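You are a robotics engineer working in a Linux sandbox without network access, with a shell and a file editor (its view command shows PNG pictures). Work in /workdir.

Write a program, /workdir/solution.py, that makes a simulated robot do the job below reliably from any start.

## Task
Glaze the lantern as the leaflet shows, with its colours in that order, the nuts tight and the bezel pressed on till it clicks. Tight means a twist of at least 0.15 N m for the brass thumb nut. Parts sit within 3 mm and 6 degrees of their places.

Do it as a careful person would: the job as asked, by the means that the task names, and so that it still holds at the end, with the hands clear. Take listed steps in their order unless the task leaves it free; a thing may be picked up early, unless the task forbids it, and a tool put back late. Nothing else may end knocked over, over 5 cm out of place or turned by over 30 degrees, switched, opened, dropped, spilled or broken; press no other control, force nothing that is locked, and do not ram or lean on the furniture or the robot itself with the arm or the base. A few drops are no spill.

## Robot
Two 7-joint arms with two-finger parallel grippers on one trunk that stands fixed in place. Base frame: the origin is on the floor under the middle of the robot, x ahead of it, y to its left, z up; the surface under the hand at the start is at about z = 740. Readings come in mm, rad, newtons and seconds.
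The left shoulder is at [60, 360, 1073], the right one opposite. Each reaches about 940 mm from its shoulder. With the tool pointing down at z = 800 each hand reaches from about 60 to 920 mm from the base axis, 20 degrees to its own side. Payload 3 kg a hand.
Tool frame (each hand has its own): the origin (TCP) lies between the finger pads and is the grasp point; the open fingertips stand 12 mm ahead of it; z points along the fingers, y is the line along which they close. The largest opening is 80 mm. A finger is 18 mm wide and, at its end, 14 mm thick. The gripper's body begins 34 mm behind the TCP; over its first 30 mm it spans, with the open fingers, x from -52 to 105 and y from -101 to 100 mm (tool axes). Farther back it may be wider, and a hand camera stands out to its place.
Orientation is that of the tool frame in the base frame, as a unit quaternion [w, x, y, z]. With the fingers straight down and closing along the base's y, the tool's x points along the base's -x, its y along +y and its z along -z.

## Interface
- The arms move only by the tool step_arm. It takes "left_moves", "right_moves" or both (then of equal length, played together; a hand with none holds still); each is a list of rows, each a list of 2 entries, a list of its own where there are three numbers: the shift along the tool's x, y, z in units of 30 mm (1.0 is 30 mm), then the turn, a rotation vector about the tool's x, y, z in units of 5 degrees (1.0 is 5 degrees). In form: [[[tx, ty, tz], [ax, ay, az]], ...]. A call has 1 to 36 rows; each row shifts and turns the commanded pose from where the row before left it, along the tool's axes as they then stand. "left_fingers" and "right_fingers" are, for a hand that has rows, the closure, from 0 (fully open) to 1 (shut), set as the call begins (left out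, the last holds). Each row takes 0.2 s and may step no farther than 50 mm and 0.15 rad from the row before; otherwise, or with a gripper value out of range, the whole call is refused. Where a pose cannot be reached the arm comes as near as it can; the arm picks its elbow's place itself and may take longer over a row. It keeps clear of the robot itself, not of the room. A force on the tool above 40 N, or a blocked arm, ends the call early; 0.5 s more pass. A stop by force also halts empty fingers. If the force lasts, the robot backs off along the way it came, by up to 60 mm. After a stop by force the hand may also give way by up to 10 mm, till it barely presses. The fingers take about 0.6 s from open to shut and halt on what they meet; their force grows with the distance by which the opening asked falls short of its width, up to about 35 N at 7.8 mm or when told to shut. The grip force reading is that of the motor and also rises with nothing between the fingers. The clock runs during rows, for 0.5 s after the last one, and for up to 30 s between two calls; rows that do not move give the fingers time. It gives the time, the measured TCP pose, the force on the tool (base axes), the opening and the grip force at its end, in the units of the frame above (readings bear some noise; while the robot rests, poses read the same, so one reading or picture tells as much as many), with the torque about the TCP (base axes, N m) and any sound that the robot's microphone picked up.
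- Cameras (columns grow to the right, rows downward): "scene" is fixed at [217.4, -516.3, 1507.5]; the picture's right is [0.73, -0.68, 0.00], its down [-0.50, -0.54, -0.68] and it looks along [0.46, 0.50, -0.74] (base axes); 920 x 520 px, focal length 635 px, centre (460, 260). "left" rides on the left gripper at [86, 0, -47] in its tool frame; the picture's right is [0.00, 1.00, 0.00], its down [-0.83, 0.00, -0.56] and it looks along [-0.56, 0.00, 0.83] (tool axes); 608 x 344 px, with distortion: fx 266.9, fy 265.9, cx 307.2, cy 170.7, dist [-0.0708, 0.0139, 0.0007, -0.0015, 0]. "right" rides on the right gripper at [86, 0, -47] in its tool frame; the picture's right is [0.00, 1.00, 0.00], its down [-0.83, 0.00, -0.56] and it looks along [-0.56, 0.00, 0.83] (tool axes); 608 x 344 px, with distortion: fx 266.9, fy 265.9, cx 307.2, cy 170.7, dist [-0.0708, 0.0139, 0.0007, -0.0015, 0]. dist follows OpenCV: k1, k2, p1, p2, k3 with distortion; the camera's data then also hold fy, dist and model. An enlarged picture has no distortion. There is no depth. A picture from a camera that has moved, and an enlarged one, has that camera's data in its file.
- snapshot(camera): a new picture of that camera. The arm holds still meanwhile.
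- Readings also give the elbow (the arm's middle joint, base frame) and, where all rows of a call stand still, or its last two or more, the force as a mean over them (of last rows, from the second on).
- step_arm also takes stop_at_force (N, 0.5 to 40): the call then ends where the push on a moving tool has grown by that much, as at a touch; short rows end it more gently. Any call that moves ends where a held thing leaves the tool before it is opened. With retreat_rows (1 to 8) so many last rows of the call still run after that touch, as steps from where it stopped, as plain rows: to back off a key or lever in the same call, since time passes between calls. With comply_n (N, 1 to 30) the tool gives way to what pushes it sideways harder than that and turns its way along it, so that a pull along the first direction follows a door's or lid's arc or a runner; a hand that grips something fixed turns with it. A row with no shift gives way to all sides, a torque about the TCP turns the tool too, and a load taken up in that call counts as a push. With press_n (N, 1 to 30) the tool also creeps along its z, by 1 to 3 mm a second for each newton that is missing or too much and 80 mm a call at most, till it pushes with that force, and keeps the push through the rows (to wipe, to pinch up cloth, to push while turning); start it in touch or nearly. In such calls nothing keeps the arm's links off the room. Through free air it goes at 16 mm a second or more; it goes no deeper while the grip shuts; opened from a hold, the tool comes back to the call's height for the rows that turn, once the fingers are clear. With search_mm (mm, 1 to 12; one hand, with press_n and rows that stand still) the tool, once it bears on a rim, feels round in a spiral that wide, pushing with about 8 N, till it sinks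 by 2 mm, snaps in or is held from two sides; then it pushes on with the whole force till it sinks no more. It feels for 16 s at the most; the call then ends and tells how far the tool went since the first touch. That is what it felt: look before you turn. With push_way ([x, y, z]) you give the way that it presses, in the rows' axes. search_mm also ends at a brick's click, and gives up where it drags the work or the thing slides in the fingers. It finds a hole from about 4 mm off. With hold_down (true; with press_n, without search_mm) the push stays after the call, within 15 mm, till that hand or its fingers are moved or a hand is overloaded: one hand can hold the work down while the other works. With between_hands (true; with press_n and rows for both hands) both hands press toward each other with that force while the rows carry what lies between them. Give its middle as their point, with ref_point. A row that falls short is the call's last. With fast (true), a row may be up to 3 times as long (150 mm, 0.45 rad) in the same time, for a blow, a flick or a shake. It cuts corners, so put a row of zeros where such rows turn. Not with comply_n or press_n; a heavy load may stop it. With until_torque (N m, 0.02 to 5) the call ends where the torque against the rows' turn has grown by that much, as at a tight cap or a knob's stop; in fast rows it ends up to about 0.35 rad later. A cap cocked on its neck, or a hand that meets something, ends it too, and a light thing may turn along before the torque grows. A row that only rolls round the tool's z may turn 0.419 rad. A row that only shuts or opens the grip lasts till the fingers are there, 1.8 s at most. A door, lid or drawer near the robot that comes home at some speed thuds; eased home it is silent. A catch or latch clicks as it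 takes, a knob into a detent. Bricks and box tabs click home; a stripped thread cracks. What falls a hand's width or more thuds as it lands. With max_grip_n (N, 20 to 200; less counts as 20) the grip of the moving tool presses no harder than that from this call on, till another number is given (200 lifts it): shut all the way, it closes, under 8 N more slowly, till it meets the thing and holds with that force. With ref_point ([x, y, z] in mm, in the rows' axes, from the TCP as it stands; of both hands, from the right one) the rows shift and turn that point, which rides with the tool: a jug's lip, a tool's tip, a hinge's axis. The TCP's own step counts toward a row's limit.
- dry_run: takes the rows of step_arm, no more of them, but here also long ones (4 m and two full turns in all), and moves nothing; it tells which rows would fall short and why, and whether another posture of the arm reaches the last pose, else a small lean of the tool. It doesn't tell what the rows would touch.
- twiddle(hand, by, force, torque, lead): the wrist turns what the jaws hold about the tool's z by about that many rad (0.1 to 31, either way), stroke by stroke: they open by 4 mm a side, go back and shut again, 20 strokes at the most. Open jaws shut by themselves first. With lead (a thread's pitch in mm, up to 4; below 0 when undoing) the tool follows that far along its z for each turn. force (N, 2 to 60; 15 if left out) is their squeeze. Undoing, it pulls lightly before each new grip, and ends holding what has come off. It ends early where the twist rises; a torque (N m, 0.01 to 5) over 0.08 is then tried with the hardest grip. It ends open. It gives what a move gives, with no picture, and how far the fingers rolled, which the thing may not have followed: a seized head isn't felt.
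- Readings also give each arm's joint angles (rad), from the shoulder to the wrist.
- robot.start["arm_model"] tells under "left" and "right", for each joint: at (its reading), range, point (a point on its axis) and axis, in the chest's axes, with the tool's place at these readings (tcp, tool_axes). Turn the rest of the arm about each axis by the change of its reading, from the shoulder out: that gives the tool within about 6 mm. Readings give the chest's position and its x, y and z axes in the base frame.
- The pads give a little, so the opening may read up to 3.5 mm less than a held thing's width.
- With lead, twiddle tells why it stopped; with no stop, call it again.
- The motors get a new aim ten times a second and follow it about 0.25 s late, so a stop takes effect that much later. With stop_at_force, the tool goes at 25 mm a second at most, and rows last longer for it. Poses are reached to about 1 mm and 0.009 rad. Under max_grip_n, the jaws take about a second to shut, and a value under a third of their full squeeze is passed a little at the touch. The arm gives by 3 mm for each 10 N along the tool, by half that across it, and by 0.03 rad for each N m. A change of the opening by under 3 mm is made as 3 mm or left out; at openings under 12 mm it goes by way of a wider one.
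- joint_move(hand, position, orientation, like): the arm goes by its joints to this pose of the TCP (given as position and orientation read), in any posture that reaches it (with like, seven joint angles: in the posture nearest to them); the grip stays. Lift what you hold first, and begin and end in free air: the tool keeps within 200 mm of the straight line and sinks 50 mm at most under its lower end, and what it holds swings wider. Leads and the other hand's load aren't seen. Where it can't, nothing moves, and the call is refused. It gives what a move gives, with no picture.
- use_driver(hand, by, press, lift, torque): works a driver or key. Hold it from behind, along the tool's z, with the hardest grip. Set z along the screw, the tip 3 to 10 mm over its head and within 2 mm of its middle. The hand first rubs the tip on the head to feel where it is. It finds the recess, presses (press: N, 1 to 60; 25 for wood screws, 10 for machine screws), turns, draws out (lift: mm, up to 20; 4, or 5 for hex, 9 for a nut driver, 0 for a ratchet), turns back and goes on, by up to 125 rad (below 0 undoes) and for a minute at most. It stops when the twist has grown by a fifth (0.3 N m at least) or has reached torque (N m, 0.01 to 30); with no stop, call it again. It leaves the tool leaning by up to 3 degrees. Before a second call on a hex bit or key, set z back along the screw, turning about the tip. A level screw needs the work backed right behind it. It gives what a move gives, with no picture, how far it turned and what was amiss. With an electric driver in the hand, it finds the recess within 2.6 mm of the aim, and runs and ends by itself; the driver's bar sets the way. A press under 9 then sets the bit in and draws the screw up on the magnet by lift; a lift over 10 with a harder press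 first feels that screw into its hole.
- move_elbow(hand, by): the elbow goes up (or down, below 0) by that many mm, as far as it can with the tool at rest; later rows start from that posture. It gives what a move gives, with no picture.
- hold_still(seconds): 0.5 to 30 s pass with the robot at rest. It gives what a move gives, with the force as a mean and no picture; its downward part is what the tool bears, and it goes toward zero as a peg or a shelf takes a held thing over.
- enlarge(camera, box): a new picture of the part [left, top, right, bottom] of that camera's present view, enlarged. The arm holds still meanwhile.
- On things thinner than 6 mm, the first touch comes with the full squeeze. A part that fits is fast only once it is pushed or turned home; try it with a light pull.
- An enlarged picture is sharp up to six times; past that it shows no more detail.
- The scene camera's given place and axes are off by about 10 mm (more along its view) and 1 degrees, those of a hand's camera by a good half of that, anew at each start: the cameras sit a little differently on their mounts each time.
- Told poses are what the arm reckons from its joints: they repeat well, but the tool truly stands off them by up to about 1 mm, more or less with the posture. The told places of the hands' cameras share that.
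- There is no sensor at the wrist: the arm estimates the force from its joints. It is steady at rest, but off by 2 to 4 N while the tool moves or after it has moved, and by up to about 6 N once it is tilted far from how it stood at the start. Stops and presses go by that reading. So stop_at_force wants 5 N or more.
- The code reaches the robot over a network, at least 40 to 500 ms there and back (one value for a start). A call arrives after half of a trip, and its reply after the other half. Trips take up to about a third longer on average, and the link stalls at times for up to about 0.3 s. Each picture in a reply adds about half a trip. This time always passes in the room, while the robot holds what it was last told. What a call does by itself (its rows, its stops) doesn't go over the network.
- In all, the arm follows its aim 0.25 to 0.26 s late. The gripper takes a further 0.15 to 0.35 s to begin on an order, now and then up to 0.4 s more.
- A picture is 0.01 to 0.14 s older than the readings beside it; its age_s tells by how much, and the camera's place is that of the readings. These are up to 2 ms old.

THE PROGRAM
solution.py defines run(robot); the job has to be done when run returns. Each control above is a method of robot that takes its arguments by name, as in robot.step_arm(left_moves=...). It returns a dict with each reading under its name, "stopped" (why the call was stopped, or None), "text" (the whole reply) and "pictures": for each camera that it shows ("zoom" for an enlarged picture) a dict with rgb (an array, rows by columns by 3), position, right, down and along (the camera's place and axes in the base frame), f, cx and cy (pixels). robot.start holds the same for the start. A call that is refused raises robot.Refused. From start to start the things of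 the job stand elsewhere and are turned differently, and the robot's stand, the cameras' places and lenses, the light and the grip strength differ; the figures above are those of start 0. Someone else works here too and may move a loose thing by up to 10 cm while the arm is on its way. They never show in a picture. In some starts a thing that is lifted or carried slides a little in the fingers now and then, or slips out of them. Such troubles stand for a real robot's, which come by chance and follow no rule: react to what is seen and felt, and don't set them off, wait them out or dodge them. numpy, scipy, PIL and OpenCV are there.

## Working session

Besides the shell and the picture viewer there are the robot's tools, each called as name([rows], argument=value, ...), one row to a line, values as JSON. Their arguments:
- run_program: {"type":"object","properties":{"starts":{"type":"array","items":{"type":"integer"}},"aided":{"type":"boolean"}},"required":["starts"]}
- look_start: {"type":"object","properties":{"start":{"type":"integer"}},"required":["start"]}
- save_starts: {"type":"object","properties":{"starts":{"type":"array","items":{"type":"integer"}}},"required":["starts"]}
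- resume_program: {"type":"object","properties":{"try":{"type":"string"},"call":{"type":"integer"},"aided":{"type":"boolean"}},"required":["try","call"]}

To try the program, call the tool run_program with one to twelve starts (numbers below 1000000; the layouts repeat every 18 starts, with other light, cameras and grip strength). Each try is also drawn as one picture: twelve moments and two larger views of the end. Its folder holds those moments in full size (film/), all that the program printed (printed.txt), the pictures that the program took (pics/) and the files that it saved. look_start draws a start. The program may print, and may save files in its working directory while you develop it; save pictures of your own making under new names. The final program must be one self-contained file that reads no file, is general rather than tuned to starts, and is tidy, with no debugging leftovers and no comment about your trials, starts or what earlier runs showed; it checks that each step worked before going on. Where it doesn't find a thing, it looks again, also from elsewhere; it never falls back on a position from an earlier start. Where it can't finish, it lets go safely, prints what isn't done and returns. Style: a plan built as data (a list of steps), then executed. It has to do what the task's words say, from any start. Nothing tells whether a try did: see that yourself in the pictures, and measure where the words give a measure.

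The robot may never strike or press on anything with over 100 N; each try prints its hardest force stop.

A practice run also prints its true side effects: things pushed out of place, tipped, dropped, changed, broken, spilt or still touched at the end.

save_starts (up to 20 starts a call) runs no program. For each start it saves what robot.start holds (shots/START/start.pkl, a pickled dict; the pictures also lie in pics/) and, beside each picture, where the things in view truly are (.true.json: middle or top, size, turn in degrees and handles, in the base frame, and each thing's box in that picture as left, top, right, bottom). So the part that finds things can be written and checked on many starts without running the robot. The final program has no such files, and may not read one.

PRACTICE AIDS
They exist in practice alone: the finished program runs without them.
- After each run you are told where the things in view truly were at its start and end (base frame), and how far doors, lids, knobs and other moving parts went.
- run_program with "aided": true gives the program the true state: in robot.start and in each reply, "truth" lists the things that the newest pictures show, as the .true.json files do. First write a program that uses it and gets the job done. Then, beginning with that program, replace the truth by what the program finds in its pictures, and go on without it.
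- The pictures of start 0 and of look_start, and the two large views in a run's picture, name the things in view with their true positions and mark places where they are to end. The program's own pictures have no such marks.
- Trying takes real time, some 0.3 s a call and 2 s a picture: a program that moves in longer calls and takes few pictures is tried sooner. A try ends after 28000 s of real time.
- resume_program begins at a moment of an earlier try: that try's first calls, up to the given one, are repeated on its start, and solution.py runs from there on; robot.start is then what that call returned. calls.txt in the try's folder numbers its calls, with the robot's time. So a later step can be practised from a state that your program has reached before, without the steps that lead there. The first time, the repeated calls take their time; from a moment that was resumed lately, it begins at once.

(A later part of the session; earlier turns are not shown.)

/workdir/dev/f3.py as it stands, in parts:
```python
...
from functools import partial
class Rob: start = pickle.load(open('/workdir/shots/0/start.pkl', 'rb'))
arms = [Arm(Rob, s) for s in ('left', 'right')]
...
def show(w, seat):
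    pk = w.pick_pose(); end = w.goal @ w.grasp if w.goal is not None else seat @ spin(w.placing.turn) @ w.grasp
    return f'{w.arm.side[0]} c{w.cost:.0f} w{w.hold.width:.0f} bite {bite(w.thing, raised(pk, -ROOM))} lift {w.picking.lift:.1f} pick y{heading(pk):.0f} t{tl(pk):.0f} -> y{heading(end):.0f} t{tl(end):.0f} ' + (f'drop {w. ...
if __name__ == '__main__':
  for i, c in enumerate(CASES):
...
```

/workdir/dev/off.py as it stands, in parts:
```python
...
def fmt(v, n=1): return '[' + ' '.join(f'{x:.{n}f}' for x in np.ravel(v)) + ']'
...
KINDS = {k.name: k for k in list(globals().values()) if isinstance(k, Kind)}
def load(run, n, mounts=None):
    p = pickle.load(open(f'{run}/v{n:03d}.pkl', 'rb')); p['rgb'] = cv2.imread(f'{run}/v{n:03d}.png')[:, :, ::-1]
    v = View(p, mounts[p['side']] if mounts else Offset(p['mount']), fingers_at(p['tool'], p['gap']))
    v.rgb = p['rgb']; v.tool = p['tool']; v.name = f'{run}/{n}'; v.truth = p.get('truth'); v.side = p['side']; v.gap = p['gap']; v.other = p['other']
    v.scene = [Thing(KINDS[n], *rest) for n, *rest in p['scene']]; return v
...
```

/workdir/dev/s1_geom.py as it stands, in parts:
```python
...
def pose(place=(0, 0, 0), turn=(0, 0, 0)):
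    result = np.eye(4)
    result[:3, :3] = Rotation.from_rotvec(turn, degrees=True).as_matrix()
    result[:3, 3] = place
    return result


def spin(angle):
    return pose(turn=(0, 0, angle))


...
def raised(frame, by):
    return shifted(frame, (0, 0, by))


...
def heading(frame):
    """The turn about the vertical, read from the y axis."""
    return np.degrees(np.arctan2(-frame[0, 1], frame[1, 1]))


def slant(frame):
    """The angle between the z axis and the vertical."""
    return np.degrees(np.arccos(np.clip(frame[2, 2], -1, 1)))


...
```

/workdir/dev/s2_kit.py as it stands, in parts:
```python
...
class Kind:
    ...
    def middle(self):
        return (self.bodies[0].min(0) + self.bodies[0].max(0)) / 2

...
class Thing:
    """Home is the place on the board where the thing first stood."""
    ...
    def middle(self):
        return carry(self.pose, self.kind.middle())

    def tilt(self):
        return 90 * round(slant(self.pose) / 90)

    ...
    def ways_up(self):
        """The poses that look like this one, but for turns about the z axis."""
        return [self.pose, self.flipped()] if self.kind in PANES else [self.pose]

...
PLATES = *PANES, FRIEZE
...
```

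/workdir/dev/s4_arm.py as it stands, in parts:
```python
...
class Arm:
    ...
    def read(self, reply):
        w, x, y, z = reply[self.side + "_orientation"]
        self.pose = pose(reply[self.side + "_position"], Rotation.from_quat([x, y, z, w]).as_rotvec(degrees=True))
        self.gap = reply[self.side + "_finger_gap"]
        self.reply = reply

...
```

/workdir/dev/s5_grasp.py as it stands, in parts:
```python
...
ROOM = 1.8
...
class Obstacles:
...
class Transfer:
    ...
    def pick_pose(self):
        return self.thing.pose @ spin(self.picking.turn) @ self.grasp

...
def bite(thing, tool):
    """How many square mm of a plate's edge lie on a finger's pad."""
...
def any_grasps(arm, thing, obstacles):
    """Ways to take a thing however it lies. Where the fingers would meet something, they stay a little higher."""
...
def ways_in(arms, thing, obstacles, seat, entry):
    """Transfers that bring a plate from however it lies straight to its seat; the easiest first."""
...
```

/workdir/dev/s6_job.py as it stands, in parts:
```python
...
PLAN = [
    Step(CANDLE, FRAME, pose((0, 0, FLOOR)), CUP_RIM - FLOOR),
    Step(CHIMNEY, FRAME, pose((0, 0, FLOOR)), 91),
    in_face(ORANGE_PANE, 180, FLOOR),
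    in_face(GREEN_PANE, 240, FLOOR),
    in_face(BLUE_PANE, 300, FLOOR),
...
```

```bash
cd /workdir; cat dev/s3_see.py
```

```text
# ---------------------------------------------------------------- seeing
# A thing is measured by laying the outline of its model on the edges in one or more pictures.

MARK_SPACING, MARK_ERROR = 4, .4
FAINT, CLEAR = 3, 10
RECOGNISED, STANDS_OUT, SEEN = .62, .3, .22
TILE, SWEEP = 44, 120000
MOUNT_SPREAD, SLACK_SPREAD = np.array([5, 5, 5, .7, .7, .7]), np.array([.5, .5, .5, .1, .1, .1])


@dataclass(eq=False)
class Offset:
    """How far a camera truly is from where it is told to be, in its own axes."""
    pose: np.ndarray = field(default_factory=pose)


def camera_pose(picture):
    axes = np.column_stack([picture[key] for key in ("right", "down", "along", "position")])
    return np.vstack([axes, (0, 0, 0, 1)])


class View:
    """An undistorted picture from a hand. The mount is shared by all its pictures, the slack is this one's own."""

    def __init__(self, picture, mount, fingers):
        self.image = cv2.GaussianBlur(picture["rgb"].astype(np.float32), (0, 0), .8)
        self.size = np.array(self.image.shape[1::-1])
        self.told, self.mount, self.slack = camera_pose(picture), mount, Offset()
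        self.focal, self.centre = picture["f"], np.array([picture["cx"], picture["cy"]]) - .5
        self.fingers, self.tinted = fingers, {}

    def camera(self):
        return self.told @ self.mount.pose @ self.slack.pose

    def pixels(self, local):
        return self.centre + self.focal * local[..., :2] / local[..., 2:]

    def rays(self, pixels):
        return np.c_[(pixels - self.centre) / self.focal, np.ones(len(pixels))] @ self.camera()[:3, :3].T

    def shows(self, pixels, border=4):
        return np.all((pixels > border) & (pixels < self.size - 1 - border), axis=-1)

    def scale(self, point):
        """Pixels per mm at this point."""
        return self.focal / max(carry(inverse(self.camera()), point)[2], 30)

    def shade(self, tint, pixels):
        if tint not in self.tinted:
            self.tinted[tint] = self.image @ np.float32(tint)
        x, y = np.rint(np.clip(pixels, 0, self.size - 1)).astype(int).T
        return self.tinted[tint][y, x].T


@dataclass
class Marks:
    """Points on the edges of a thing: in its axes, in the picture, and the outward direction there."""
    points: np.ndarray
    pixels: np.ndarray
    normals: np.ndarray
    tints: np.ndarray
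    weights: np.ndarray
    solids: np.ndarray

    def only(self, chosen):
        return Marks(*(values[chosen] for values in vars(self).values()))

    def __len__(self):
        return len(self.points)


def outline(view, thing, most=None):
    """Marks all round the solids and rims of the thing, as far as they lie within the picture."""
    into_view = inverse(view.camera()) @ thing.pose
    loops = [(corners, thing.kind.tint, index) for index, corners in enumerate(thing.kind.bodies)]
    parts = [[np.empty((0, *width))] for width in ((3,), (2,), (2,), (3,), (), ())]
    for corners, tint, index in (loops + [(corners, tint, -1) for corners, tint in thing.kind.rims])[:most]:
        local = carry(into_view, corners)
        if local[:, 2].min() < 15:
            continue
        pixels = view.pixels(local)
        first = cv2.convexHull(pixels.astype(np.float32), returnPoints=False)[:, 0]
        second = np.roll(first, -1)
        sides = pixels[second] - pixels[first]
        lengths = np.hypot(*sides.T)
        ends = np.cumsum(lengths)
        along = np.arange(MARK_SPACING / 2, ends[-1], MARK_SPACING)
        side = np.searchsorted(ends, along)
        share = ((ends[side] - along) / lengths[side])[:, None]
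        points = share * corners[first[side]] + (1 - share) * corners[second[side]]
        values = (points, view.pixels(carry(into_view, points)), sides[side, ::-1] * (1, -1) / lengths[side, None],
                  np.tile(tint, (len(side), 1)), np.bincount(side)[side] ** -.5, np.full(len(side), index))
        for part, value in zip(parts, values):
            part.append(value)
    marks = Marks(*map(np.concatenate, parts))
    return marks.only(view.shows(marks.pixels))


def visible(view, thing, scene):
    """The marks that nothing hides and that have something else than the thing itself behind them."""
    marks = outline(view, thing)
    camera, on_rim = view.camera(), marks.solids < 0
    depths = carry(inverse(camera) @ thing.pose, marks.points)[:, 2]
    rays = view.rays(marks.pixels + np.where(on_rim, 0, 2.5)[:, None] * marks.normals)
    nearest, own = np.full(len(marks), np.inf), np.zeros(len(marks), bool)
    for other in {thing, *view.fingers, *(each for each in scene if each.kind is not SURROUNDINGS)}:
        back = inverse(other.pose)
        origin, directions = carry(back, camera[:3, 3]), rays @ back[:3, :3].T
        for index, solid in enumerate(other.kind.solids):
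            enter, leave = solid.crossing(origin, directions, 1.5 * (other.kind is FINGER))
            nearer = (enter < nearest) & (leave > 0) & ~((other is thing) & (marks.solids == index))
            nearest, own = np.where(nearer, enter, nearest), np.where(nearer, other is thing, own)
    return marks.only((nearest > depths - 1.5) & (on_rim | ~own))


def best_shift(view, marks, tint, reach):
    """The shift in the picture, up to reach pixels, that lays the marks best on edges; and how well, up to 1."""
    marks = marks.only(np.linspace(0, len(marks) - 1, min(len(marks), 60)).astype(int))
    step = max(1.5, reach / 12)
    offsets = np.arange(-reach, reach + step / 2, step)
    shifts = np.stack(np.meshgrid(offsets, offsets), -1).reshape(-1, 2)
    inner, outer = (view.shade(tint, marks.pixels + shifts[:, None] + way * step * marks.normals) for way in (-1, 1))
    scores = np.tanh((inner - outer) / (2 * CLEAR)).mean(1)
    best = np.argmax(scores - .03 * np.hypot(*shifts.T) / reach)
    return shifts[best], scores[best]


def edges(view, marks, span, shift=np.zeros(2)):
    """How many pixels outside each mark its edge lies, and how clear that edge is, from 0 to 1."""
    steps = np.arange(-np.ceil(span) - 1, np.ceil(span) + 1.1, .5)
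    x, y = np.moveaxis((marks.pixels + shift)[:, None] + steps[:, None] * marks.normals[:, None], -1, 0)
    profile = sum(map_coordinates(view.image[..., i], [y, x], order=1, mode="nearest") * marks.tints[:, i, None]
                  for i in range(3))
    fall = profile[:, :-2] - profile[:, 2:]
    best = (fall * np.exp(-.5 * (steps[1:-1] / span) ** 2))[:, 1:-1].argmax(1) + 1
    before, peak, after = (fall[np.arange(len(marks)), best + i] for i in (-1, 0, 1))
    found = (peak > FAINT) & (peak >= before) & (peak >= after)
    out = steps[best + 1] + .25 * (after - before) / np.maximum(2 * peak - before - after, 1e-6)
    return found * (out + marks.normals @ shift), found * np.minimum(peak / CLEAR, 1)


def agreement(views, thing, scene, within):
    """How many of the thing's visible marks lie within so many mm of an edge, and how many there are."""
    matched, shown = 0, 0
    for view in views:
        marks, span = visible(view, thing, scene), max(1.5, within * view.scale(thing.pose[:3, 3]))
        out, clear = edges(view, marks, span)
        matched, shown = matched + clear[np.abs(out) <= span].sum(), shown + len(marks)
    return matched, shown


def support(views, thing, scene, within=.8):
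    """The share of the thing's visible outline that lies on edges."""
    matched, shown = agreement(views, thing, scene, within)
    return matched / max(shown, 12)


def contrast(view, thing, scene):
    """How well the thing stands out from what lies round it, up to 1."""
    marks, step = visible(view, thing, scene), max(2, 3 * view.scale(thing.pose[:3, 3]))
    marks = marks.only(marks.solids >= 0)
    outer, *inner = (view.shade(thing.kind.tint, marks.pixels + out * step * marks.normals)
                     for out in (1, -.5, -1, -1.5))
    return np.tanh((np.max(inner, 0) - outer) / (2 * CLEAR)).sum() / max(len(marks), 12)


def as_is(item, spread, about=np.eye(4)):
    """The belief that the item is where it is now, give or take three lengths and three angles about a frame in it."""
    axes, swing = about[:3, :3].T, np.radians(np.cross(about[:3, 3], np.eye(3)))
    strain = np.block([[axes, axes @ swing], [0 * axes, axes]]) / np.maximum(spread, 1e-3)[:, None]
    return {item: (item.pose, strain.T @ strain)}


def equations(view, thing, scene, items, reach, span):
    """For each mark: how it moves with the items, how far it has to move (mm), and its weight."""
    marks, scale = visible(view, thing, scene), view.scale(thing.pose[:3, 3])
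    shift = best_shift(view, marks, thing.kind.tint, reach * scale)[0] if reach and len(marks) else np.zeros(2)
    out, clear = edges(view, marks, max(2.5, span * scale), shift)
    into_view = inverse(view.camera()) @ thing.pose
    local = carry(into_view, marks.points)
    across = np.c_[marks.normals, -(marks.normals * local[:, :2]).sum(1) / local[:, 2]]
    own = across @ into_view[:3, :3]
    slopes = np.zeros((len(marks), len(items), 6))
    for index, item in enumerate(items):
        if item is thing:
            slopes[:, index] = np.c_[own, np.radians(np.cross(marks.points, own))]
        elif item in (view.mount, view.slack):
            slopes[:, index] = -np.c_[across, np.radians(np.cross(local, across))]
    return slopes.reshape(len(marks), 6 * len(items)), out * local[:, 2] / view.focal, clear * marks.weights


def fit(sightings, beliefs, scene, reach=0, spans=(4, 3, 2, 1.2, 1)):
    """Moves the items of the beliefs till each (view, thing) agrees. Outlines may at first be off by reach mm."""
    items = list(beliefs)
    firmness = block_diag(*(beliefs[item][1] for item in items))
    for span in spans:
        slopes, misses, weights = map(np.concatenate, zip(*(equations(view, thing, scene, items, reach, span)
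                                                            for view, thing in sightings)))
        strays = [inverse(beliefs[item][0]) @ item.pose for item in items]
        stray = np.concatenate([np.r_[off[:3, 3], turn_of(off)] for off in strays])
        left, reach = np.zeros(len(misses)), 0
        for _ in range(10):
            trust = weights / MARK_ERROR ** 2 / (1 + (3 * left / span) ** 2) ** 2
            step = np.linalg.solve(slopes.T @ (slopes * trust[:, None]) + firmness,
                                   slopes.T @ (trust * misses) - firmness @ stray)
            left = misses - slopes @ step
        for item, move in zip(items, step.reshape(-1, 6)):
            item.pose = item.pose @ pose(move[:3], move[3:])


def at_rest(thing, shift=10, turn=10, rise=.5):
    """The belief that the thing rests on a level surface about where it is now."""
    up = np.abs(thing.pose[2, :3]) > .7
    return as_is(thing, np.r_[np.where(up, rise, shift), up * turn * bool(thing.kind.symmetry or thing.tilt() == 90)])


def measure(views, thing, base, belief, starts, scene):
    """Fits the base, then the thing from the best of the starts, then both together."""
    beliefs = at_rest(base, 1.5, .5, .7) | as_is(views[-1].slack, 2 * SLACK_SPREAD)
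    fit([(view, base) for view in views], beliefs, scene, 0, (4, 3, 2))
    tries = []
    for thing.pose, reach in itertools.product(starts, (0, 12)):
        fit([(view, thing) for view in views], belief, scene, reach, (4, 3, 2))
        tries.append((support(views, thing, scene, 1.2), thing.pose))
    thing.pose = max(tries, key=lambda entry: entry[0])[1]
    fit([(view, each) for view in views for each in (thing, base)], beliefs | belief, scene, 0, (2, 1.2, 1))


def guesses(view, kind, level, places, tilt=0):
    """Things of the kind that the view may show resting near the places, the likeliest first."""
    found, eye = [], view.camera()[:3, 3]
    patch = np.array(list(itertools.product(np.linspace(-1, 1, 25), repeat=2)))
    yaws = {0: [0], 120: range(0, 60, 6), 180: range(0, 180, 12)}[180 if tilt else kind.symmetry]
    for x, y in places:
        middle = carry(kind.resting((x, y, level), 0, tilt), kind.middle())
        pixel, reach = view.pixels(carry(inverse(view.camera()), middle)), .6 * TILE * view.scale(middle)
        around = patch * (reach + np.ptp(kind.bodies[0][:, 0]) / 2 * view.scale(middle))
        if not view.shows(pixel, -20) or np.ptp(view.shade(kind.tint, pixel + around)) < 2 * CLEAR:
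            continue
        tries = []
        for yaw in yaws:
            thing = Thing(kind, kind.resting((x, y, level), yaw, tilt))
            marks = outline(view, thing, 1)
            if len(marks) < 10:
                break
            shift, score = best_shift(view, marks, kind.tint, reach)
            ray = view.rays(pixel + shift[None])[0]
            thing.pose = shifted(thing.pose, eye + ray * (middle[2] - eye[2]) / ray[2] - middle)
            tries.append((score, thing))
        found += sorted(tries, key=lambda entry: -entry[0])[:1]
    return [thing for score, thing in sorted(found, key=lambda entry: -entry[0]) if score > .25]


def tiles(low, high):
    return list(itertools.product(*(np.arange(low[i], high[i], TILE) for i in (0, 1))))


def turn_to_match(views, thing, detail, scene):
    """Of the two ways in which a hexagon with three studs or holes can stand, takes the one that the views show."""
    others = [other for other in scene if other is not thing]
    thing.pose = max((thing.pose @ spin(turn) for turn in (0, 60)),
                     key=lambda way: support(views, Thing(detail, way), others, 1))
    thing.pose = thing.pose @ spin(wrap(heading(thing.pose), 120) - heading(thing.pose))


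def find_lean(views, thing, scene):
    """Tells whether a disc lies level or leans on something, and how."""
    fit([(view, thing) for view in views], as_is(thing, (10, 10, 10, 25, 25, 0)), scene, spans=(6, 6, 5, 4, 3, 2))
    x, y, _ = thing.pose[:3, 2]
    lean = spin(np.degrees(np.arctan2(y, x))) @ pose(turn=(0, slant(thing.pose), 0))
    thing.pose = shifted(lean if slant(lean) > 10 else pose(), thing.pose[:3, 3])


def apart(a, b):
    """Whether two things can both stand where they are."""
    ends = [np.sort(np.abs(np.vstack(thing.kind.bodies)).max(0)[:2]) for thing in (a, b)]
    return np.hypot(*(a.middle() - b.middle())[:2]) > .8 * sum(max(narrow, .6 * wide) for narrow, wide in ends)


def recognise(views, leads, count, scene):
    """Up to so many things that two views agree on and that the scene does not hold yet. Leads are lists of guesses."""
    known = [thing for thing in scene if thing.kind in PARTS or thing.kind is FRAME]
    rated = []
    for lead in leads:
        fresh = []
        for thing in lead:
            if len(fresh) < count + 3 and all(apart(thing, other) for other in known + fresh):
                fresh.append(thing)
        for thing in fresh:
            fit([(view, thing) for view in views], at_rest(thing), scene, spans=(5, 4, 3, 2))
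            if thing.kind is ROUNDEL:
                find_lean(views, thing, scene)
            shown, share = sorted(contrast(view, thing, scene) for view in views)[-2], support(views, thing, scene)
            if shown > RECOGNISED and share > SEEN and not any(other.contains(thing.middle()) for other in scene):
                rated.append((shown + share, thing))
    found = []
    for _, thing in sorted(rated, key=lambda entry: -entry[0]):
        if len(found) < count and all(apart(thing, other) for other in known + found):
            found.append(thing)
    return found


def best_fit(views, thing, starts, belief, scene, reach, spans):
    """Fits the thing and the slack of the views from each of the starts, and keeps what agrees best."""
    tries = []
    for thing.pose in starts:
        beliefs = belief(thing)
        for view in views:
            view.slack.pose = pose()
            beliefs |= as_is(view.slack, SLACK_SPREAD)
        fit([(view, thing) for view in views], beliefs, scene, reach, spans)
        tries.append((support(views, thing, scene, .5), thing.pose, [view.slack.pose for view in views]))
    _, thing.pose, slacks = max(tries, key=lambda entry: entry[0])
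    for view, slack in zip(views, slacks):
        view.slack.pose = slack


def find_posture(views, thing, scene):
    """Tells from close views whether a round thing stands or lies, which way it points, and which end is which."""
    kind, others = thing.kind, [other for other in scene if other is not thing]
    place = (*thing.middle()[:2], thing.corners()[:, 2].min())
    starts = [kind.resting(place)] + [kind.resting(place, yaw, 90) for yaw in range(0, 180, 20)]
    best_fit(views, thing, starts, lambda each: at_rest(each, 5, 15), others, 8, (3, 2, 1.2, 1))

    def likelihood(way):
        if kind.ends is None:
            return -np.linalg.norm(way[:3, 3] - thing.home)
        matched, shown = agreement(views, Thing(kind.ends, way), others + [Thing(kind, way)], 1)
        return matched - .4 * shown

    thing.pose = max((thing.pose, thing.flipped()), key=likelihood)


def unexplained(view, tint, scene):
    """The picture in the tint, with no value at its border and where a known thing is."""
    shade = np.pad(view.image[1:-1, 1:-1] @ np.float32(tint), 1, constant_values=np.nan)
    for thing in view.fingers + [each for each in scene if each.kind in PARTS or each.kind is FRAME]:
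        for corners in thing.kind.bodies:
            local = carry(inverse(view.camera()) @ thing.pose, corners)
            if local[:, 2].min() > 15:
                cv2.fillConvexPoly(shade, cv2.convexHull(view.pixels(local).astype(np.int32)), np.nan)
    return shade


def sweep(views, kind, site, reach, scene):
    """Guesses, the likeliest first, at a plate that lies in any way near the site. They are bred from random ones."""
    shades, random = [unexplained(view, kind.tint, scene) for view in views], np.random.default_rng(0)
    rim = np.vstack([block((0,), (-1, 1), (-.6, 0, .6)), block((0,), (-.6, 0, .6), (-1, 1))])
    edge, outward = rim * np.ptp(kind.bodies[0], axis=0) / 2, np.trunc(rim)

    def standing_out(tries, step):
        probes = np.vstack([edge + step * outward, edge - step * outward, .4 * edge])
        points = probes @ Rotation.from_rotvec(tries[:, 3:], degrees=True).inv().as_matrix() + tries[:, None, :3]
        scores = []
        for view, shade in zip(views, shades):
            x, y = np.clip(view.pixels(carry(inverse(view.camera()), points)), 0, view.size - 1).astype(int).T
            outer, *inner = np.split(shade[y, x], 3)
            scores.append(np.nan_to_num(np.tanh((np.minimum(*inner) - outer) / (3 * CLEAR))).mean(0))
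        return np.mean(scores, 0)

    tries = np.c_[site + random.uniform(-1, 1, (SWEEP, 3)) * reach, Rotation.random(SWEEP, random).as_rotvec(True)]
    tries = tries[np.argsort(-standing_out(tries, 7))[:150]]
    for spread in np.geomspace(9, 1, 12):
        broods = tries[:, None] + random.normal(size=(len(tries), 40, 6)) * spread * (1, 1, 1, 2.3, 2.3, 2.3)
        broods[:, 0] = tries
        scores = standing_out(broods.reshape(-1, 6), 2 + spread / 2).reshape(len(tries), -1)
        kept = np.argsort(-scores.max(1))[:int(.85 * len(tries))]
        tries, best = broods[kept, scores.argmax(1)[kept]], scores.max(1)[kept]
    return [Thing(kind, pose(each[:3], each[3:]) @ pose(-kind.middle())) for each in tries[best > STANDS_OUT]]


def find_lie(views, thing, scene):
    """Measures from close views how a plate lies; tells whether it is there at all."""
    kind = thing.kind
    starts = [way for each in sweep(views, kind, thing.middle(), 15, scene)[::9] for way in (each.pose, each.flipped())]
    if not starts:
        return False
    best_fit(views, thing, starts, lambda each: as_is(each, (4, 4, 4, 8, 8, 8), pose(kind.middle())), scene, 0,
             (4, 3, 2, 1.2, 1))
    thing.pose = min(thing.ways_up(), key=slant)
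    return support(views, thing, scene) > 2 * SEEN
```

```bash
cd /workdir; sed -n 296,316p runs/027_start272/log.txt | cut -c1-200; echo ...; sed -n 330,340p runs/027_start272/log.txt | cut -c1-200; echo; sed -n 412,430p runs/027_start275/log.txt | cut -c1-200; echo; sed -n 268,296p runs/025_start234/log.txt | cut -c1-180
```

```text
 479    .m l 17 ok [777.3 178.1 905.7] y-61 e [0.2 0.1 -0.0] 0.3 F [-0 -0 1] Tz -0.20 Tt -0.20 gap 0.0 j [0.5 0.8 -0.3] 
 483    .m l 17 ok [765.1 112.3 905.7] y43 e [-0.1 0.0 -0.0] 0.1 F [-1 -0 1] Tz -0.06 Tt -0.06 gap 0.0 j [0.7 0.9 -0.6] 
 485    elbow l [0.7 0.9 -0.6 1.3 0.5 1.1 0.9] [0.5 0.8 -0.2 1.3 0.2 1.1 1.0] [0.0 0.2 0.1]
 485  sweep [75, 76, 77] 18 [27 290 4]
 485  LIE green pane True slant 90 at [26.8 289.8 1.2] [0.75 0.75 0.73 0.74 0.79] true-est [0.9 0.7 0.8] tilt 90
 485    dry r False right hand would fall short: row 9, 10, 11, 12, 13, 14, 15, 16, 17, 18, 19, 20, 21, 22, 23, 24, 25, 26, 27 (row 9: the arm would meet the other arm; short by 3.0 mm and 0.017 rad; 
 485    dry r False right hand would fall short: row 10, 11, 12, 13, 14, 15, 16, 17, 18, 19, 20, 21, 22, 23, 24, 25, 26 (row 10: the arm would meet the other arm; short by 39.0 mm and 0.175 rad; anoth
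 485    dry l True 
 485  RESCUE 85s bite 54 lift 6.1 pick y-90 t-0 -> y-90 t0
 485 == 6 turn green pane left cost 167 w70 tilt 90 -> 90 hand y-90 t-0 -> y-90 t0 to [65 290] call 244
 526    .m l 21 ok [795.9 137.9 844.0] y-90 e [-0.2 -0.4 0.4] 0.2 F [-0 0 0] Tz -0.06 Tt -0.06 gap 79.6 j [0.2 1.0 0.2] 
 526    sup green pane [78] 0.87
 527    .m l 2 ok [796.5 138.1 796.8] y-90 e [0.2 0.5 1.1] 0.1 F [0 -0 0] Tz -0.20 Tt -0.20 gap 79.6 j [0.2 1.1 0.2] 
 528    .F l 6 ok [796.4 137.9 772.5] y-90 e [0.1 0.3 1.8] 0.1 F [-0 -1 5] Tz 0.01 Tt 0.01 gap 79.2 j [0.2 1.1 0.2] 
 530    .g l 1 NO [796.5 137.9 772.7] y-90 e [0.2 0.3 2.0] 0.5 F [-0 -0 1] Tz -0.23 Tt -0.23 gap 74.5 j [0.2 1.1 0.2] row 1 (left hand): the force on the tool passed its limit at 40 N (the readings
 531    .g l 1 ok [796.3 137.9 772.7] y-90 e [-0.2 0.0 0.0] 0.2 F [-1 -0 0] Tz -0.15 Tt -0.15 gap 68.6 j [0.2 1.1 0.2] 
 532    .m l 3 ok [796.4 137.8 792.6] y-90 e [-0.1 -0.1 -0.1] 0.0 F [0 -0 -1] Tz -0.16 Tt -0.16 gap 68.6 j [0.2 1.1 0.2] 
 532  pick d [-0.1 0.6 -0.3 0.0 -0.0 -0.0] true-est [0.6 1.3 0.7] tilt 90
 535    .m l 8 ok [798.9 139.0 798.1] y-90 e [-0.1 -0.2 -0.2] 0.4 F [-0 0 0] Tz -0.08 Tt -0.08 gap 68.6 j [0.2 1.1 0.2] 
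 537    .F l 9 ok [799.1 138.8 772.6] y-90 e [0.1 -0.4 0.3] 0.3 F [-1 -0 2] Tz -0.02 Tt -0.02 gap 68.6 j [0.2 1.1 0.2] 
 538    .g l 1 ok [799.0 138.8 772.6] y-90 e [0.0 -0.4 0.3] 0.3 F [-1 0 2] Tz -0.02 Tt -0.02 gap 77.6 j [0.2 1.1 0.2] 
...
 563    dry r False right hand would fall short: row 10, 11, 12, 13, 14, 15, 16, 17, 18, 19, 20, 21, 22, 23, 24, 25, 26 (row 10: the arm would meet the other arm; short by 42.0 mm and 0.192 rad; anoth
 563    dry l True 
 563  RESCUE 73s bite 54 lift 6.1 pick y-90 t-0 -> y-90 t0
 563 == 6 turn green pane left cost 167 w70 tilt 90 -> 90 hand y-90 t-0 -> y-90 t0 to [65 290] call 271
 600    .m l 21 ok [798.5 140.0 843.3] y-90 e [0.4 0.8 -0.2] 0.4 F [-1 1 0] Tz -0.14 Tt -0.14 gap 79.2 j [0.2 1.0 0.1] 
 600    sup green pane [85] 0.87
 602    .m l 2 ok [798.3 138.5 795.6] y-90 e [0.1 0.1 -0.1] 0.2 F [0 -1 0] Tz -0.18 Tt -0.18 gap 79.2 j [0.2 1.1 0.1] 
 603    .F l 5 ok [798.3 138.8 772.6] y-90 e [0.1 0.4 1.9] 0.2 F [-2 -0 5] Tz -0.16 Tt -0.16 gap 79.2 j [0.2 1.1 0.1] 
 604    .g l 1 NO [798.5 138.6 772.9] y-90 e [0.3 0.2 2.2] 0.3 F [-1 -0 2] Tz -0.17 Tt -0.17 gap 73.3 j [0.2 1.1 0.1] row 1 (left hand): the force on the tool passed its limit at 40 N (the readings
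 606    .g l 1 ok [798.4 138.6 772.8] y-90 e [-0.1 0.0 -0.1] 0.0 F [0 -1 1] Tz -0.20 Tt -0.20 gap 68.6 j [0.2 1.1 0.1] 
 607    .m l 3 ok [798.1 138.6 792.2] y-90 e [-0.4 0.0 -0.7] 0.0 F [0 -1 -1] Tz -0.14 Tt -0.14 gap 68.6 j [0.2 1.1 0.1] 

 779    dry r False right hand would fall short: row 6, 7, 8, 9, 10, 11, 12, 13, 14, 15, 16, 17, 18, 19 (row 6: the arm would meet the other arm; short by 15.0 mm and 0.07 rad; another posture of the 
 779    dry r False right hand would fall short: row 6, 7, 8, 9, 10, 11, 12, 13, 14, 15, 16, 17, 18, 19, 20 (row 6: the arm would meet the other arm; short by 15.0 mm and 0.07 rad; another posture of 
 779    dry r False right hand would fall short: row 7, 8, 9, 10, 11, 12, 13, 14, 15, 16, 17, 18, 19 (row 7: the arm would meet the other arm; short by 68.0 mm and 0.314 rad; another posture of the ar
 779    dry r False right hand would fall short: row 8, 9, 10, 11, 12, 13, 14, 15, 16, 17, 18, 19, 20, 21, 22, 23, 24, 25, 26, 27, 28, 29, 30, 31, 32, 33 (row 8: the arm would meet the other arm; shor
 779    dry r False right hand would fall short: row 8, 9, 10, 11, 12, 13, 14, 15, 16, 17, 18, 19, 20, 21, 22, 23, 24, 25, 26, 27, 28, 29, 30, 31, 32 (row 8: the arm would meet the other arm; short by
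 779    dry r False right hand would fall short: row 7, 8, 9, 10, 11, 12, 13, 14, 15, 16, 17, 18, 19 (row 7: the arm would meet the other arm; short by 76.0 mm and 0.367 rad; another posture of the ar
 779    dry l True 
 779  RESCUE 101s bite 54 lift 5.5 pick y-0 t0 -> y-0 t0
 779 == 5 turn orange pane left cost 157 w60 tilt 90 -> 90 hand y-0 t0 -> y-0 t0 to [66 290] call 362
 813    .m l 10 ok [780.3 90.0 844.9] y-0 e [-0.4 0.2 0.2] 0.2 F [-1 -1 -0] Tz 0.05 Tt 0.05 gap 72.3 j [0.4 1.0 -0.1] 
 813    sup orange pane [101] 0.77
 814    .m l 2 ok [781.2 90.2 797.3] y-0 e [0.0 0.0 0.8] 0.3 F [-1 1 0] Tz 0.12 Tt 0.12 gap 72.3 j [0.4 1.1 -0.1] 
 816    .F l 6 ok [781.7 90.1 772.5] y-1 e [0.5 -0.1 1.0] 0.3 F [-1 0 4] Tz 0.07 Tt 0.07 gap 72.0 j [0.4 1.1 -0.1] 
 817    .g l 1 NO [781.3 90.1 772.7] y-1 e [0.1 -0.1 1.2] 0.2 F [0 -1 2] Tz 0.04 Tt 0.04 gap 64.0 j [0.4 1.1 -0.1] row 1 (left hand): the force on the tool passed its limit at 40 N (the readings
 819    .g l 1 ok [781.7 89.9 772.7] y-1 e [0.4 -0.2 0.0] 0.2 F [-1 -1 1] Tz -0.07 Tt -0.07 gap 58.8 j [0.4 1.1 -0.1] 
 820    .m l 3 ok [781.7 89.9 792.4] y-1 e [0.4 -0.2 -0.3] 0.2 F [-1 -2 -1] Tz -0.01 Tt -0.01 gap 58.8 j [0.4 1.1 -0.1] 
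 820  pick d [-0.2 0.3 -0.5 -0.1 0.0 -0.0] true-est [0.8 -0.1 -0.8] tilt 90
 822    .m l 8 ok [782.8 89.4 798.1] y-0 e [0.5 -0.2 0.1] 0.1 F [-0 -1 -0] Tz -0.01 Tt -0.01 gap 58.8 j [0.4 1.1 -0.1] 
 824    .F l 9 ok [783.2 89.3 774.3] y-0 e [0.9 -0.3 2.3] 0.5 F [1 0 3] Tz 0.03 Tt 0.03 gap 58.8 j [0.4 1.1 -0.1] 

 419  hover v61 sup 0.70 d [-0.3 8.0 7.8 13.3 -0.2 0.1] base d [0.1 -0.0 -0.1 -0.0] at [769.7 -98.8 760.5 -0.1] true-est [0.1 -1.7 -1.2] tilt 14
 423    .m r 2 ok [743.4 -43.8 946.8] y30 e [-0.8 0.2 0.1] 0.3 F [-2 -0 -0] Tz 0.11 Tt 0.09 gap 2.6 j [0.4 1.2 -0.0] 
 423    sup blue pane [63, 62] 0.76
 423    sup blue pane [63, 62] 0.80
 423    sup blue pane [63, 62] 0.76
 423    sup blue pane [63, 62] 0.78
 423    sup blue pane [63, 62] 0.79
 423    sup blue pane [63, 62] 0.77
 423    sup blue pane [63, 62] 0.74
 423  hover v63 sup 0.74 d [0.6 0.4 -0.8 0.9 -0.0 0.0] base d [-0.0 -0.1 0.2 -0.2] at [769.7 -98.9 760.7 -0.3] true-est [0.1 -1.3 -0.7] tilt 1
 426    .m r 1 NO [743.4 -44.2 944.2] y30 e [-1.0 -0.9 6.5] 0.9 F [-0 0 1] Tz 0.07 Tt 0.05 gap 2.6 j [0.4 1.2 -0.0] 
 432    .F r 25 ok [744.5 -43.6 849.8] y30 e [0.1 -0.3 -0.1] 0.1 F [1 -1 -1] Tz -0.01 Tt 0.03 gap 2.6 j [0.4 1.3 -0.0] 
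 433    .g r 1 ok [744.5 -43.6 849.8] y30 e [0.1 -0.3 -0.1] 0.1 F [1 -1 -1] Tz -0.01 Tt 0.03 gap 10.6 j [0.4 1.3 -0.0] 
 435    .m r 5 ok [734.2 -48.0 923.8] y30 e [0.6 0.3 -0.1] 0.1 F [-1 -0 -1] Tz 0.01 Tt -0.01 gap 10.6 j [0.4 1.0 -0.0] 
 435    sup blue pane [65, 64] 0.48
 435    sup blue pane [65, 64] 0.50
 435    sup blue pane [65, 64] 0.52
 435  check v65 sup 0.52 d [-0.3 -0.0 -0.7 0.0 -0.0 0.0] base d [-0.2 0.2 0.0 0.1] at [769.5 -98.8 760.7 -0.2] true-est [0.6 -1.0 -0.0]
 435 == 8 frieze -0 right cost 12 w3 tilt 30 drop 0.0 stroke 0 from [-97 -306] call 200 wall 1632
 442    .m r 16 ok [672.5 -406.5 850.1] y88 e [0.3 0.1 -0.3] 0.3 F [0 0 2] Tz 0.20 Tt 0.15 gap 20.5 j [-0.4 0.6 0.3] 
 442    sup frieze [66] 0.73
 444    .m r 2 ok [670.5 -406.3 802.0] y90 e [0.5 0.4 -0.4] 0.2 F [1 -1 2] Tz 0.14 Tt 0.05 gap 20.5 j [-0.4 0.7 0.3] 
 446    .F r 5 ok [670.3 -406.7 780.3] y90 e [0.3 -0.0 -0.1] 0.3 F [-1 2 3] Tz 0.14 Tt 0.08 gap 20.5 j [-0.4 0.7 0.3] 
 447    .g r 1 NO [670.7 -406.5 781.3] y90 e [0.7 0.2 0.9] 0.2 F [-2 0 2] Tz 0.14 Tt 0.11 gap 3.0 j [-0.4 0.7 0.3] row 1 (right hand): the force on the tool passed its limit at 40 
 448    .m r 3 ok [670.5 -406.3 800.5] y90 e [-0.2 0.2 -0.8] 0.0 F [1 -1 4] Tz 0.11 Tt 0.05 gap 2.7 j [-0.4 0.7 0.3] 
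 448  pick d [-2.2 -0.2 0.0 0.0 -0.0 1.7] true-est [-0.0 -0.2 3.8]
 452    .m r 15 ok [830.4 -101.1 917.1] y90 e [0.3 -0.5 1.3] 0.2 F [-1 -1 2] Tz 0.15 Tt 0.14 gap 2.7 j [0.1 1.0 0.3] 
 454    .m l 4 ok [559.7 75.7 1048.5] y-40 e [-0.2 -0.1 -1.0] 0.2 F [-0 -0 -1] Tz -0.19 Tt -0.12 gap 0.0 j [0.3 -0.1 0.2] 
 454    sup frieze [68, 67] 0.61
```

```bash
cd /workdir; cat runs/027_start272/printed.txt | tail -5; ls runs/027_start272 | head -30; grep -n "" runs/027_start272/calls.txt | sed -n 215,230p | cut -c1-200
```

```text
Stopped: the green pane could not be fitted. Not fitted: green pane, blue pane, frieze, frieze, frieze, frieze, frieze, frieze, roof, nut, nut, nut, roundel, bezel.
calls.txt
film
film.png
log.txt
pics
printed.txt
solution.py
state00.pkl
state01.pkl
state02.pkl
state03.pkl
state04.pkl
state05.pkl
state06.pkl
v001.pkl
v001.png
v002.pkl
v002.png
v003.pkl
v003.png
v004.pkl
v004.png
v005.pkl
v005.png
v006.pkl
v006.png
v007.pkl
v007.png
v008.pkl
v008.png
215:215 406.3 s enlarge
216:216 410.4 s dry_run
217:217 410.5 s dry_run
218:218 435.6 s dry_run
219:219 442.9 s step_arm
220:220 443.0 s enlarge
221:221 444.1 s step_arm
222:222 445.6 s step_arm
223:223 447.4 s step_arm
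224:224 448.5 s step_arm
225:225 456.3 s step_arm
226:226 458.7 s step_arm
227:227 460.6 s step_arm
228:228 462.2 s step_arm
229:229 464.4 s step_arm
230:230 464.5 s enlarge
```

```bash
cd /workdir; cat dev/sub.py; cat dev/fell.py; cat dev/off.py; for s in 270 275 281; do echo == $s; grep -v "^ *[0-9]*    \(\.\|sup\|elbow\|dry\)" runs/027_start$s/log.txt | grep "LIE\|RESCUE\|DROP\|turn\|sweep" | cut -c1-170 | tail -14; done
```

```text
def sub(f, a, b):
    f = '/workdir/dev/' + f; s = open(f).read(); assert s.count(a) == 1, (f, a, s.count(a)); open(f, 'w').write(s.replace(a, b))
def between(f, a, b, new):
    f = '/workdir/dev/' + f; s = open(f).read(); i = s.index(a); j = s.index(b, i + 1) if b else len(s); open(f, 'w').write(s[:i] + new + s[j:])
exec(open('/workdir/dev/off.py').read())
import re, ast
CASES = []
for run in sorted(glob.glob('/workdir/runs/026_start*')):
    s = int(run.split('start')[1])
    for l in open(run + '/log.txt'):
        m = re.search(r'FELL (.*?) (\d+) from \[(.*?)\] (.*)', l)
        if not m: continue
        c = ast.literal_eval(m[4])[0]
        CASES.append(dict(run=run, s=s, kind=KINDS[m[1]], first=int(m[2]), frm=np.array(m[3].split(), float), at=np.array(c[0][1:-1].split(), float), yaw=c[1], tilt=c[2], z=c[4]))
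import sys, glob, pickle, time, os
exec(''.join(open(f).read() for f in sorted(glob.glob('/workdir/dev/s[0-9]_*.py'))))
OFFS = {0: (0, 1, 4, 6, 7, 9), -50: (2, 3, 15), -100: (5, 10), -150: (8, 16), 50: (11, 12, 14, 17, 13)}
def FS(s): return np.array([770. + 50 * (s % 18 == 13), -100 + [k for k in OFFS if s % 18 in OFFS[k]][0], 760])
def six(T): return np.r_[T[:3, 3], turn_of(T)]
def fmt(v, n=1): return '[' + ' '.join(f'{x:.{n}f}' for x in np.ravel(v)) + ']'
def fingers_at(tool, gap): return [Thing(FINGER, tool @ spin(a) @ pose((0, gap / 2, 0))) for a in (0, 180)]
KINDS = {k.name: k for k in list(globals().values()) if isinstance(k, Kind)}
def load(run, n, mounts=None):
    p = pickle.load(open(f'{run}/v{n:03d}.pkl', 'rb')); p['rgb'] = cv2.imread(f'{run}/v{n:03d}.png')[:, :, ::-1]
    v = View(p, mounts[p['side']] if mounts else Offset(p['mount']), fingers_at(p['tool'], p['gap']))
    v.rgb = p['rgb']; v.tool = p['tool']; v.name = f'{run}/{n}'; v.truth = p.get('truth'); v.side = p['side']; v.gap = p['gap']; v.other = p['other']
    v.scene = [Thing(KINDS[n], *rest) for n, *rest in p['scene']]; return v
def draw(v, things, scene, span=2.5):
    im = v.rgb[:, :, ::-1].copy()
    for t in things:
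        m = visible(v, t, scene); out, clear = edges(v, m, span)
        for q, c in zip(m.pixels, clear): cv2.circle(im, tuple(np.round(q).astype(int)), 0, (255, 0, 255) if c > .3 else (255, 255, 0), -1)
    cv2.putText(im, v.name[-28:], (4, 12), 0, .4, (0, 255, 255)); return im
def sheet(ims, path, cols=2):
    ims = list(ims)
    while len(ims) % cols: ims.append(0 * ims[0])
    cv2.imwrite(path, np.vstack([np.hstack(ims[i:i + cols]) for i in range(0, len(ims), cols)]))
== 270
 216  DROP blue pane 3
 232  sweep [39, 40, 41] 18 [-109 89 18]
 252  sweep [42, 43, 44] 18 [-107 89 16]
 252  LIE blue pane True slant 90 at [-107.4 88.4 14.9] [0.74 0.73 0.72 0.73 0.79] true-est [-0.3 0.5 -0.4] tilt 90
 252  RESCUE 62s None
 324  DROP orange pane 2
 339  sweep [51, 52, 53] 18 [-109 242 20]
 353  sweep [54, 55, 56] 18 [-108 242 17]
 353  LIE orange pane True slant 90 at [-108.0 241.7 15.2] [0.75 0.75 0.75 0.74 0.79] true-est [0.7 1.3 -0.5] tilt 90
 353  RESCUE 6s bite 16 lift 5.1 pick y160 t30 -> y-180 t-60
 424  RESCUE 69s None
== 275
 707 == 5 turn orange pane left cost 157 w60 tilt 90 -> 90 hand y-0 t0 -> y-0 t-0 to [66 290] call 329
 764  sweep [95, 96, 97] 18 [29 292 6]
 779  sweep [98, 99, 100] 18 [29 290 3]
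 779  LIE orange pane True slant 90 at [29.7 290.3 1.7] [0.82 0.82 0.82 0.82 0.83] true-est [1.3 0.2 -0.9] tilt 90
 779  RESCUE 101s bite 54 lift 5.5 pick y-0 t0 -> y-0 t0
 779 == 5 turn orange pane left cost 157 w60 tilt 90 -> 90 hand y-0 t0 -> y-0 t0 to [66 290] call 362
 834  sweep [102, 103, 104] 18 [32 292 6]
 848  sweep [105, 106, 107] 18 [32 290 4]
 848  LIE orange pane True slant 90 at [31.6 290.0 1.8] [0.81 0.81 0.81 0.80 0.82] true-est [1.4 -0.5 -1.0] tilt 90
 848  RESCUE 104s bite 54 lift 5.4 pick y-0 t0 -> y-0 t0
 848 == 5 turn orange pane left cost 157 w60 tilt 90 -> 90 hand y-0 t0 -> y-0 t0 to [66 290] call 394
 900  sweep [109, 110, 111] 18 [30 291 5]
 913  sweep [112, 113, 114] 18 [30 290 4]
 913  LIE orange pane True slant 90 at [30.2 290.0 1.9] [0.79 0.79 0.78 0.79 0.80] true-est [1.8 -0.5 -1.1] tilt 90
== 281
 206  sweep [32, 33, 34] 18 [-46 248 14]
 206  LIE orange pane True slant 90 at [-46.3 248.4 13.4] [0.71 0.70 0.71 0.70 0.73] true-est [0.2 1.0 1.0] tilt 90
 206  RESCUE 35s None
 288  DROP green pane 1
 306  sweep [41, 42, 43] 18 [-64 125 12]
 321  sweep [44, 45, 46] 18 [-63 124 11]
 321  LIE green pane True slant 77 at [-63.0 124.2 8.6] [0.67 0.67 0.68 0.67 0.75] true-est [-0.2 1.5 1.6] tilt 103
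 321  RESCUE 13s None
 392  DROP blue pane 3
 409  sweep [53, 54, 55] 18 [-208 123 0]
 425  sweep [56, 57, 58] 18 [-207 123 -0]
 425  LIE blue pane True slant 62 at [-207.7 123.0 -3.0] [0.69 0.69 0.69 0.68 0.77] true-est [0.5 1.7 1.5] tilt 117
 425  RESCUE 8s bite 15 lift 4.9 pick y0 t-2 -> y-60 t60
 463  RESCUE 21s None
```

```bash
cd /workdir; cat > dev/f4.py <<'E'
exec(open('/workdir/dev/off.py').read())
class Rob: start = pickle.load(open('/workdir/shots/0/start.pkl', 'rb'))
arms = [Arm(Rob, s) for s in ('left', 'right')]
def tl(t): return np.degrees(np.arctan2(-t[2, 0], -t[2, 2]))
def show(w, seat):
    pk = w.pick_pose(); end = w.goal @ w.grasp if w.goal is not None else seat @ spin(w.placing.turn) @ w.grasp
    return f'{w.arm.side[0]} c{w.cost:.0f} w{w.hold.width:.0f} bite {bite(w.thing, raised(pk, -ROOM))} lift {w.picking.lift:.1f} pick y{heading(pk):.0f} t{tl(pk):.0f} -> y{heading(end):.0f} t{tl(end):.0f} ' + (f'drop {w.placing.lift:.0f}' if w.placing else 'to ' + fmt(w.goal[:3, 3] - seat[:3, 3], 0))
def last_state(run):
    st = pickle.load(open(sorted(glob.glob(run + '/state*.pkl'))[-1], 'rb'))
    return [Thing(KINDS[n], *r) for n, *r in st['scene']], st['done']
if __name__ == '__main__':
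  for run in sys.argv[1:]:
    scene, done = last_state('/workdir/runs/' + run); F = scene[0].pose
    for t in scene:
        if t.kind in PLATES and not t.fitted and t.tilt():
            obst = Obstacles([o for o in scene if o is not t])
            gs = {a.side: list(any_grasps(a, t, obst)) for a in arms}
            print(run, done, t.kind.name, fmt(t.middle() - F[:3, 3]), f'slant {slant(t.pose):.0f} normal', fmt(t.pose[:3, 0], 2), 'up', fmt(t.pose[:3, 2], 2), {k: len(v) for k, v in gs.items()})
            for step in PLAN[done:]:
                if step.kind is t.kind:
                    seat = F @ step.seat
                    ws = [w for p in t.ways_up() for w in ways_in(arms, replace(t, pose=p), obst, seat, step.entry)]
                    print('   seat', round(heading(step.seat)), len(ws), ws and show(min(ws, key=lambda w: w.cost), seat))
E
python3 dev/f4.py 027_start270 027_start275 027_start281 027_start272
python3 - <<'E'
import cv2, numpy as np
ims=[cv2.imread(f'/workdir/runs/027_start{s}/v{n:03d}.png') for s,n in ((281,32),(281,44),(270,42),(281,45))]
cv2.imwrite('/tmp/a.png', np.vstack([np.hstack(ims[:2]),np.hstack(ims[2:])]))
E
```

```text
027_start270 7 blue pane [-107.2 86.6 14.6] slant 90 normal [0.05 0.46 -0.89] up [0.99 -0.10 0.00] {'left': 23, 'right': 22}
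   seat 120 0 []
027_start275 5 green pane [-112.8 100.8 14.0] slant 82 normal [0.30 -0.00 -0.95] up [0.40 -0.91 0.13] {'left': 0, 'right': 0}
   seat 60 0 []
027_start281 5 orange pane [-47.0 248.7 13.0] slant 90 normal [0.00 -0.40 -0.92] up [-1.00 -0.02 0.00] {'left': 0, 'right': 0}
   seat 0 0 []
027_start281 5 green pane [-63.6 125.3 8.3] slant 77 normal [0.23 0.00 0.97] up [-0.97 -0.01 0.23] {'left': 6, 'right': 6}
   seat 60 5 r c148 w60 bite 11 lift 5.7 pick y-179 t-57 -> y60 t20 drop 53
```

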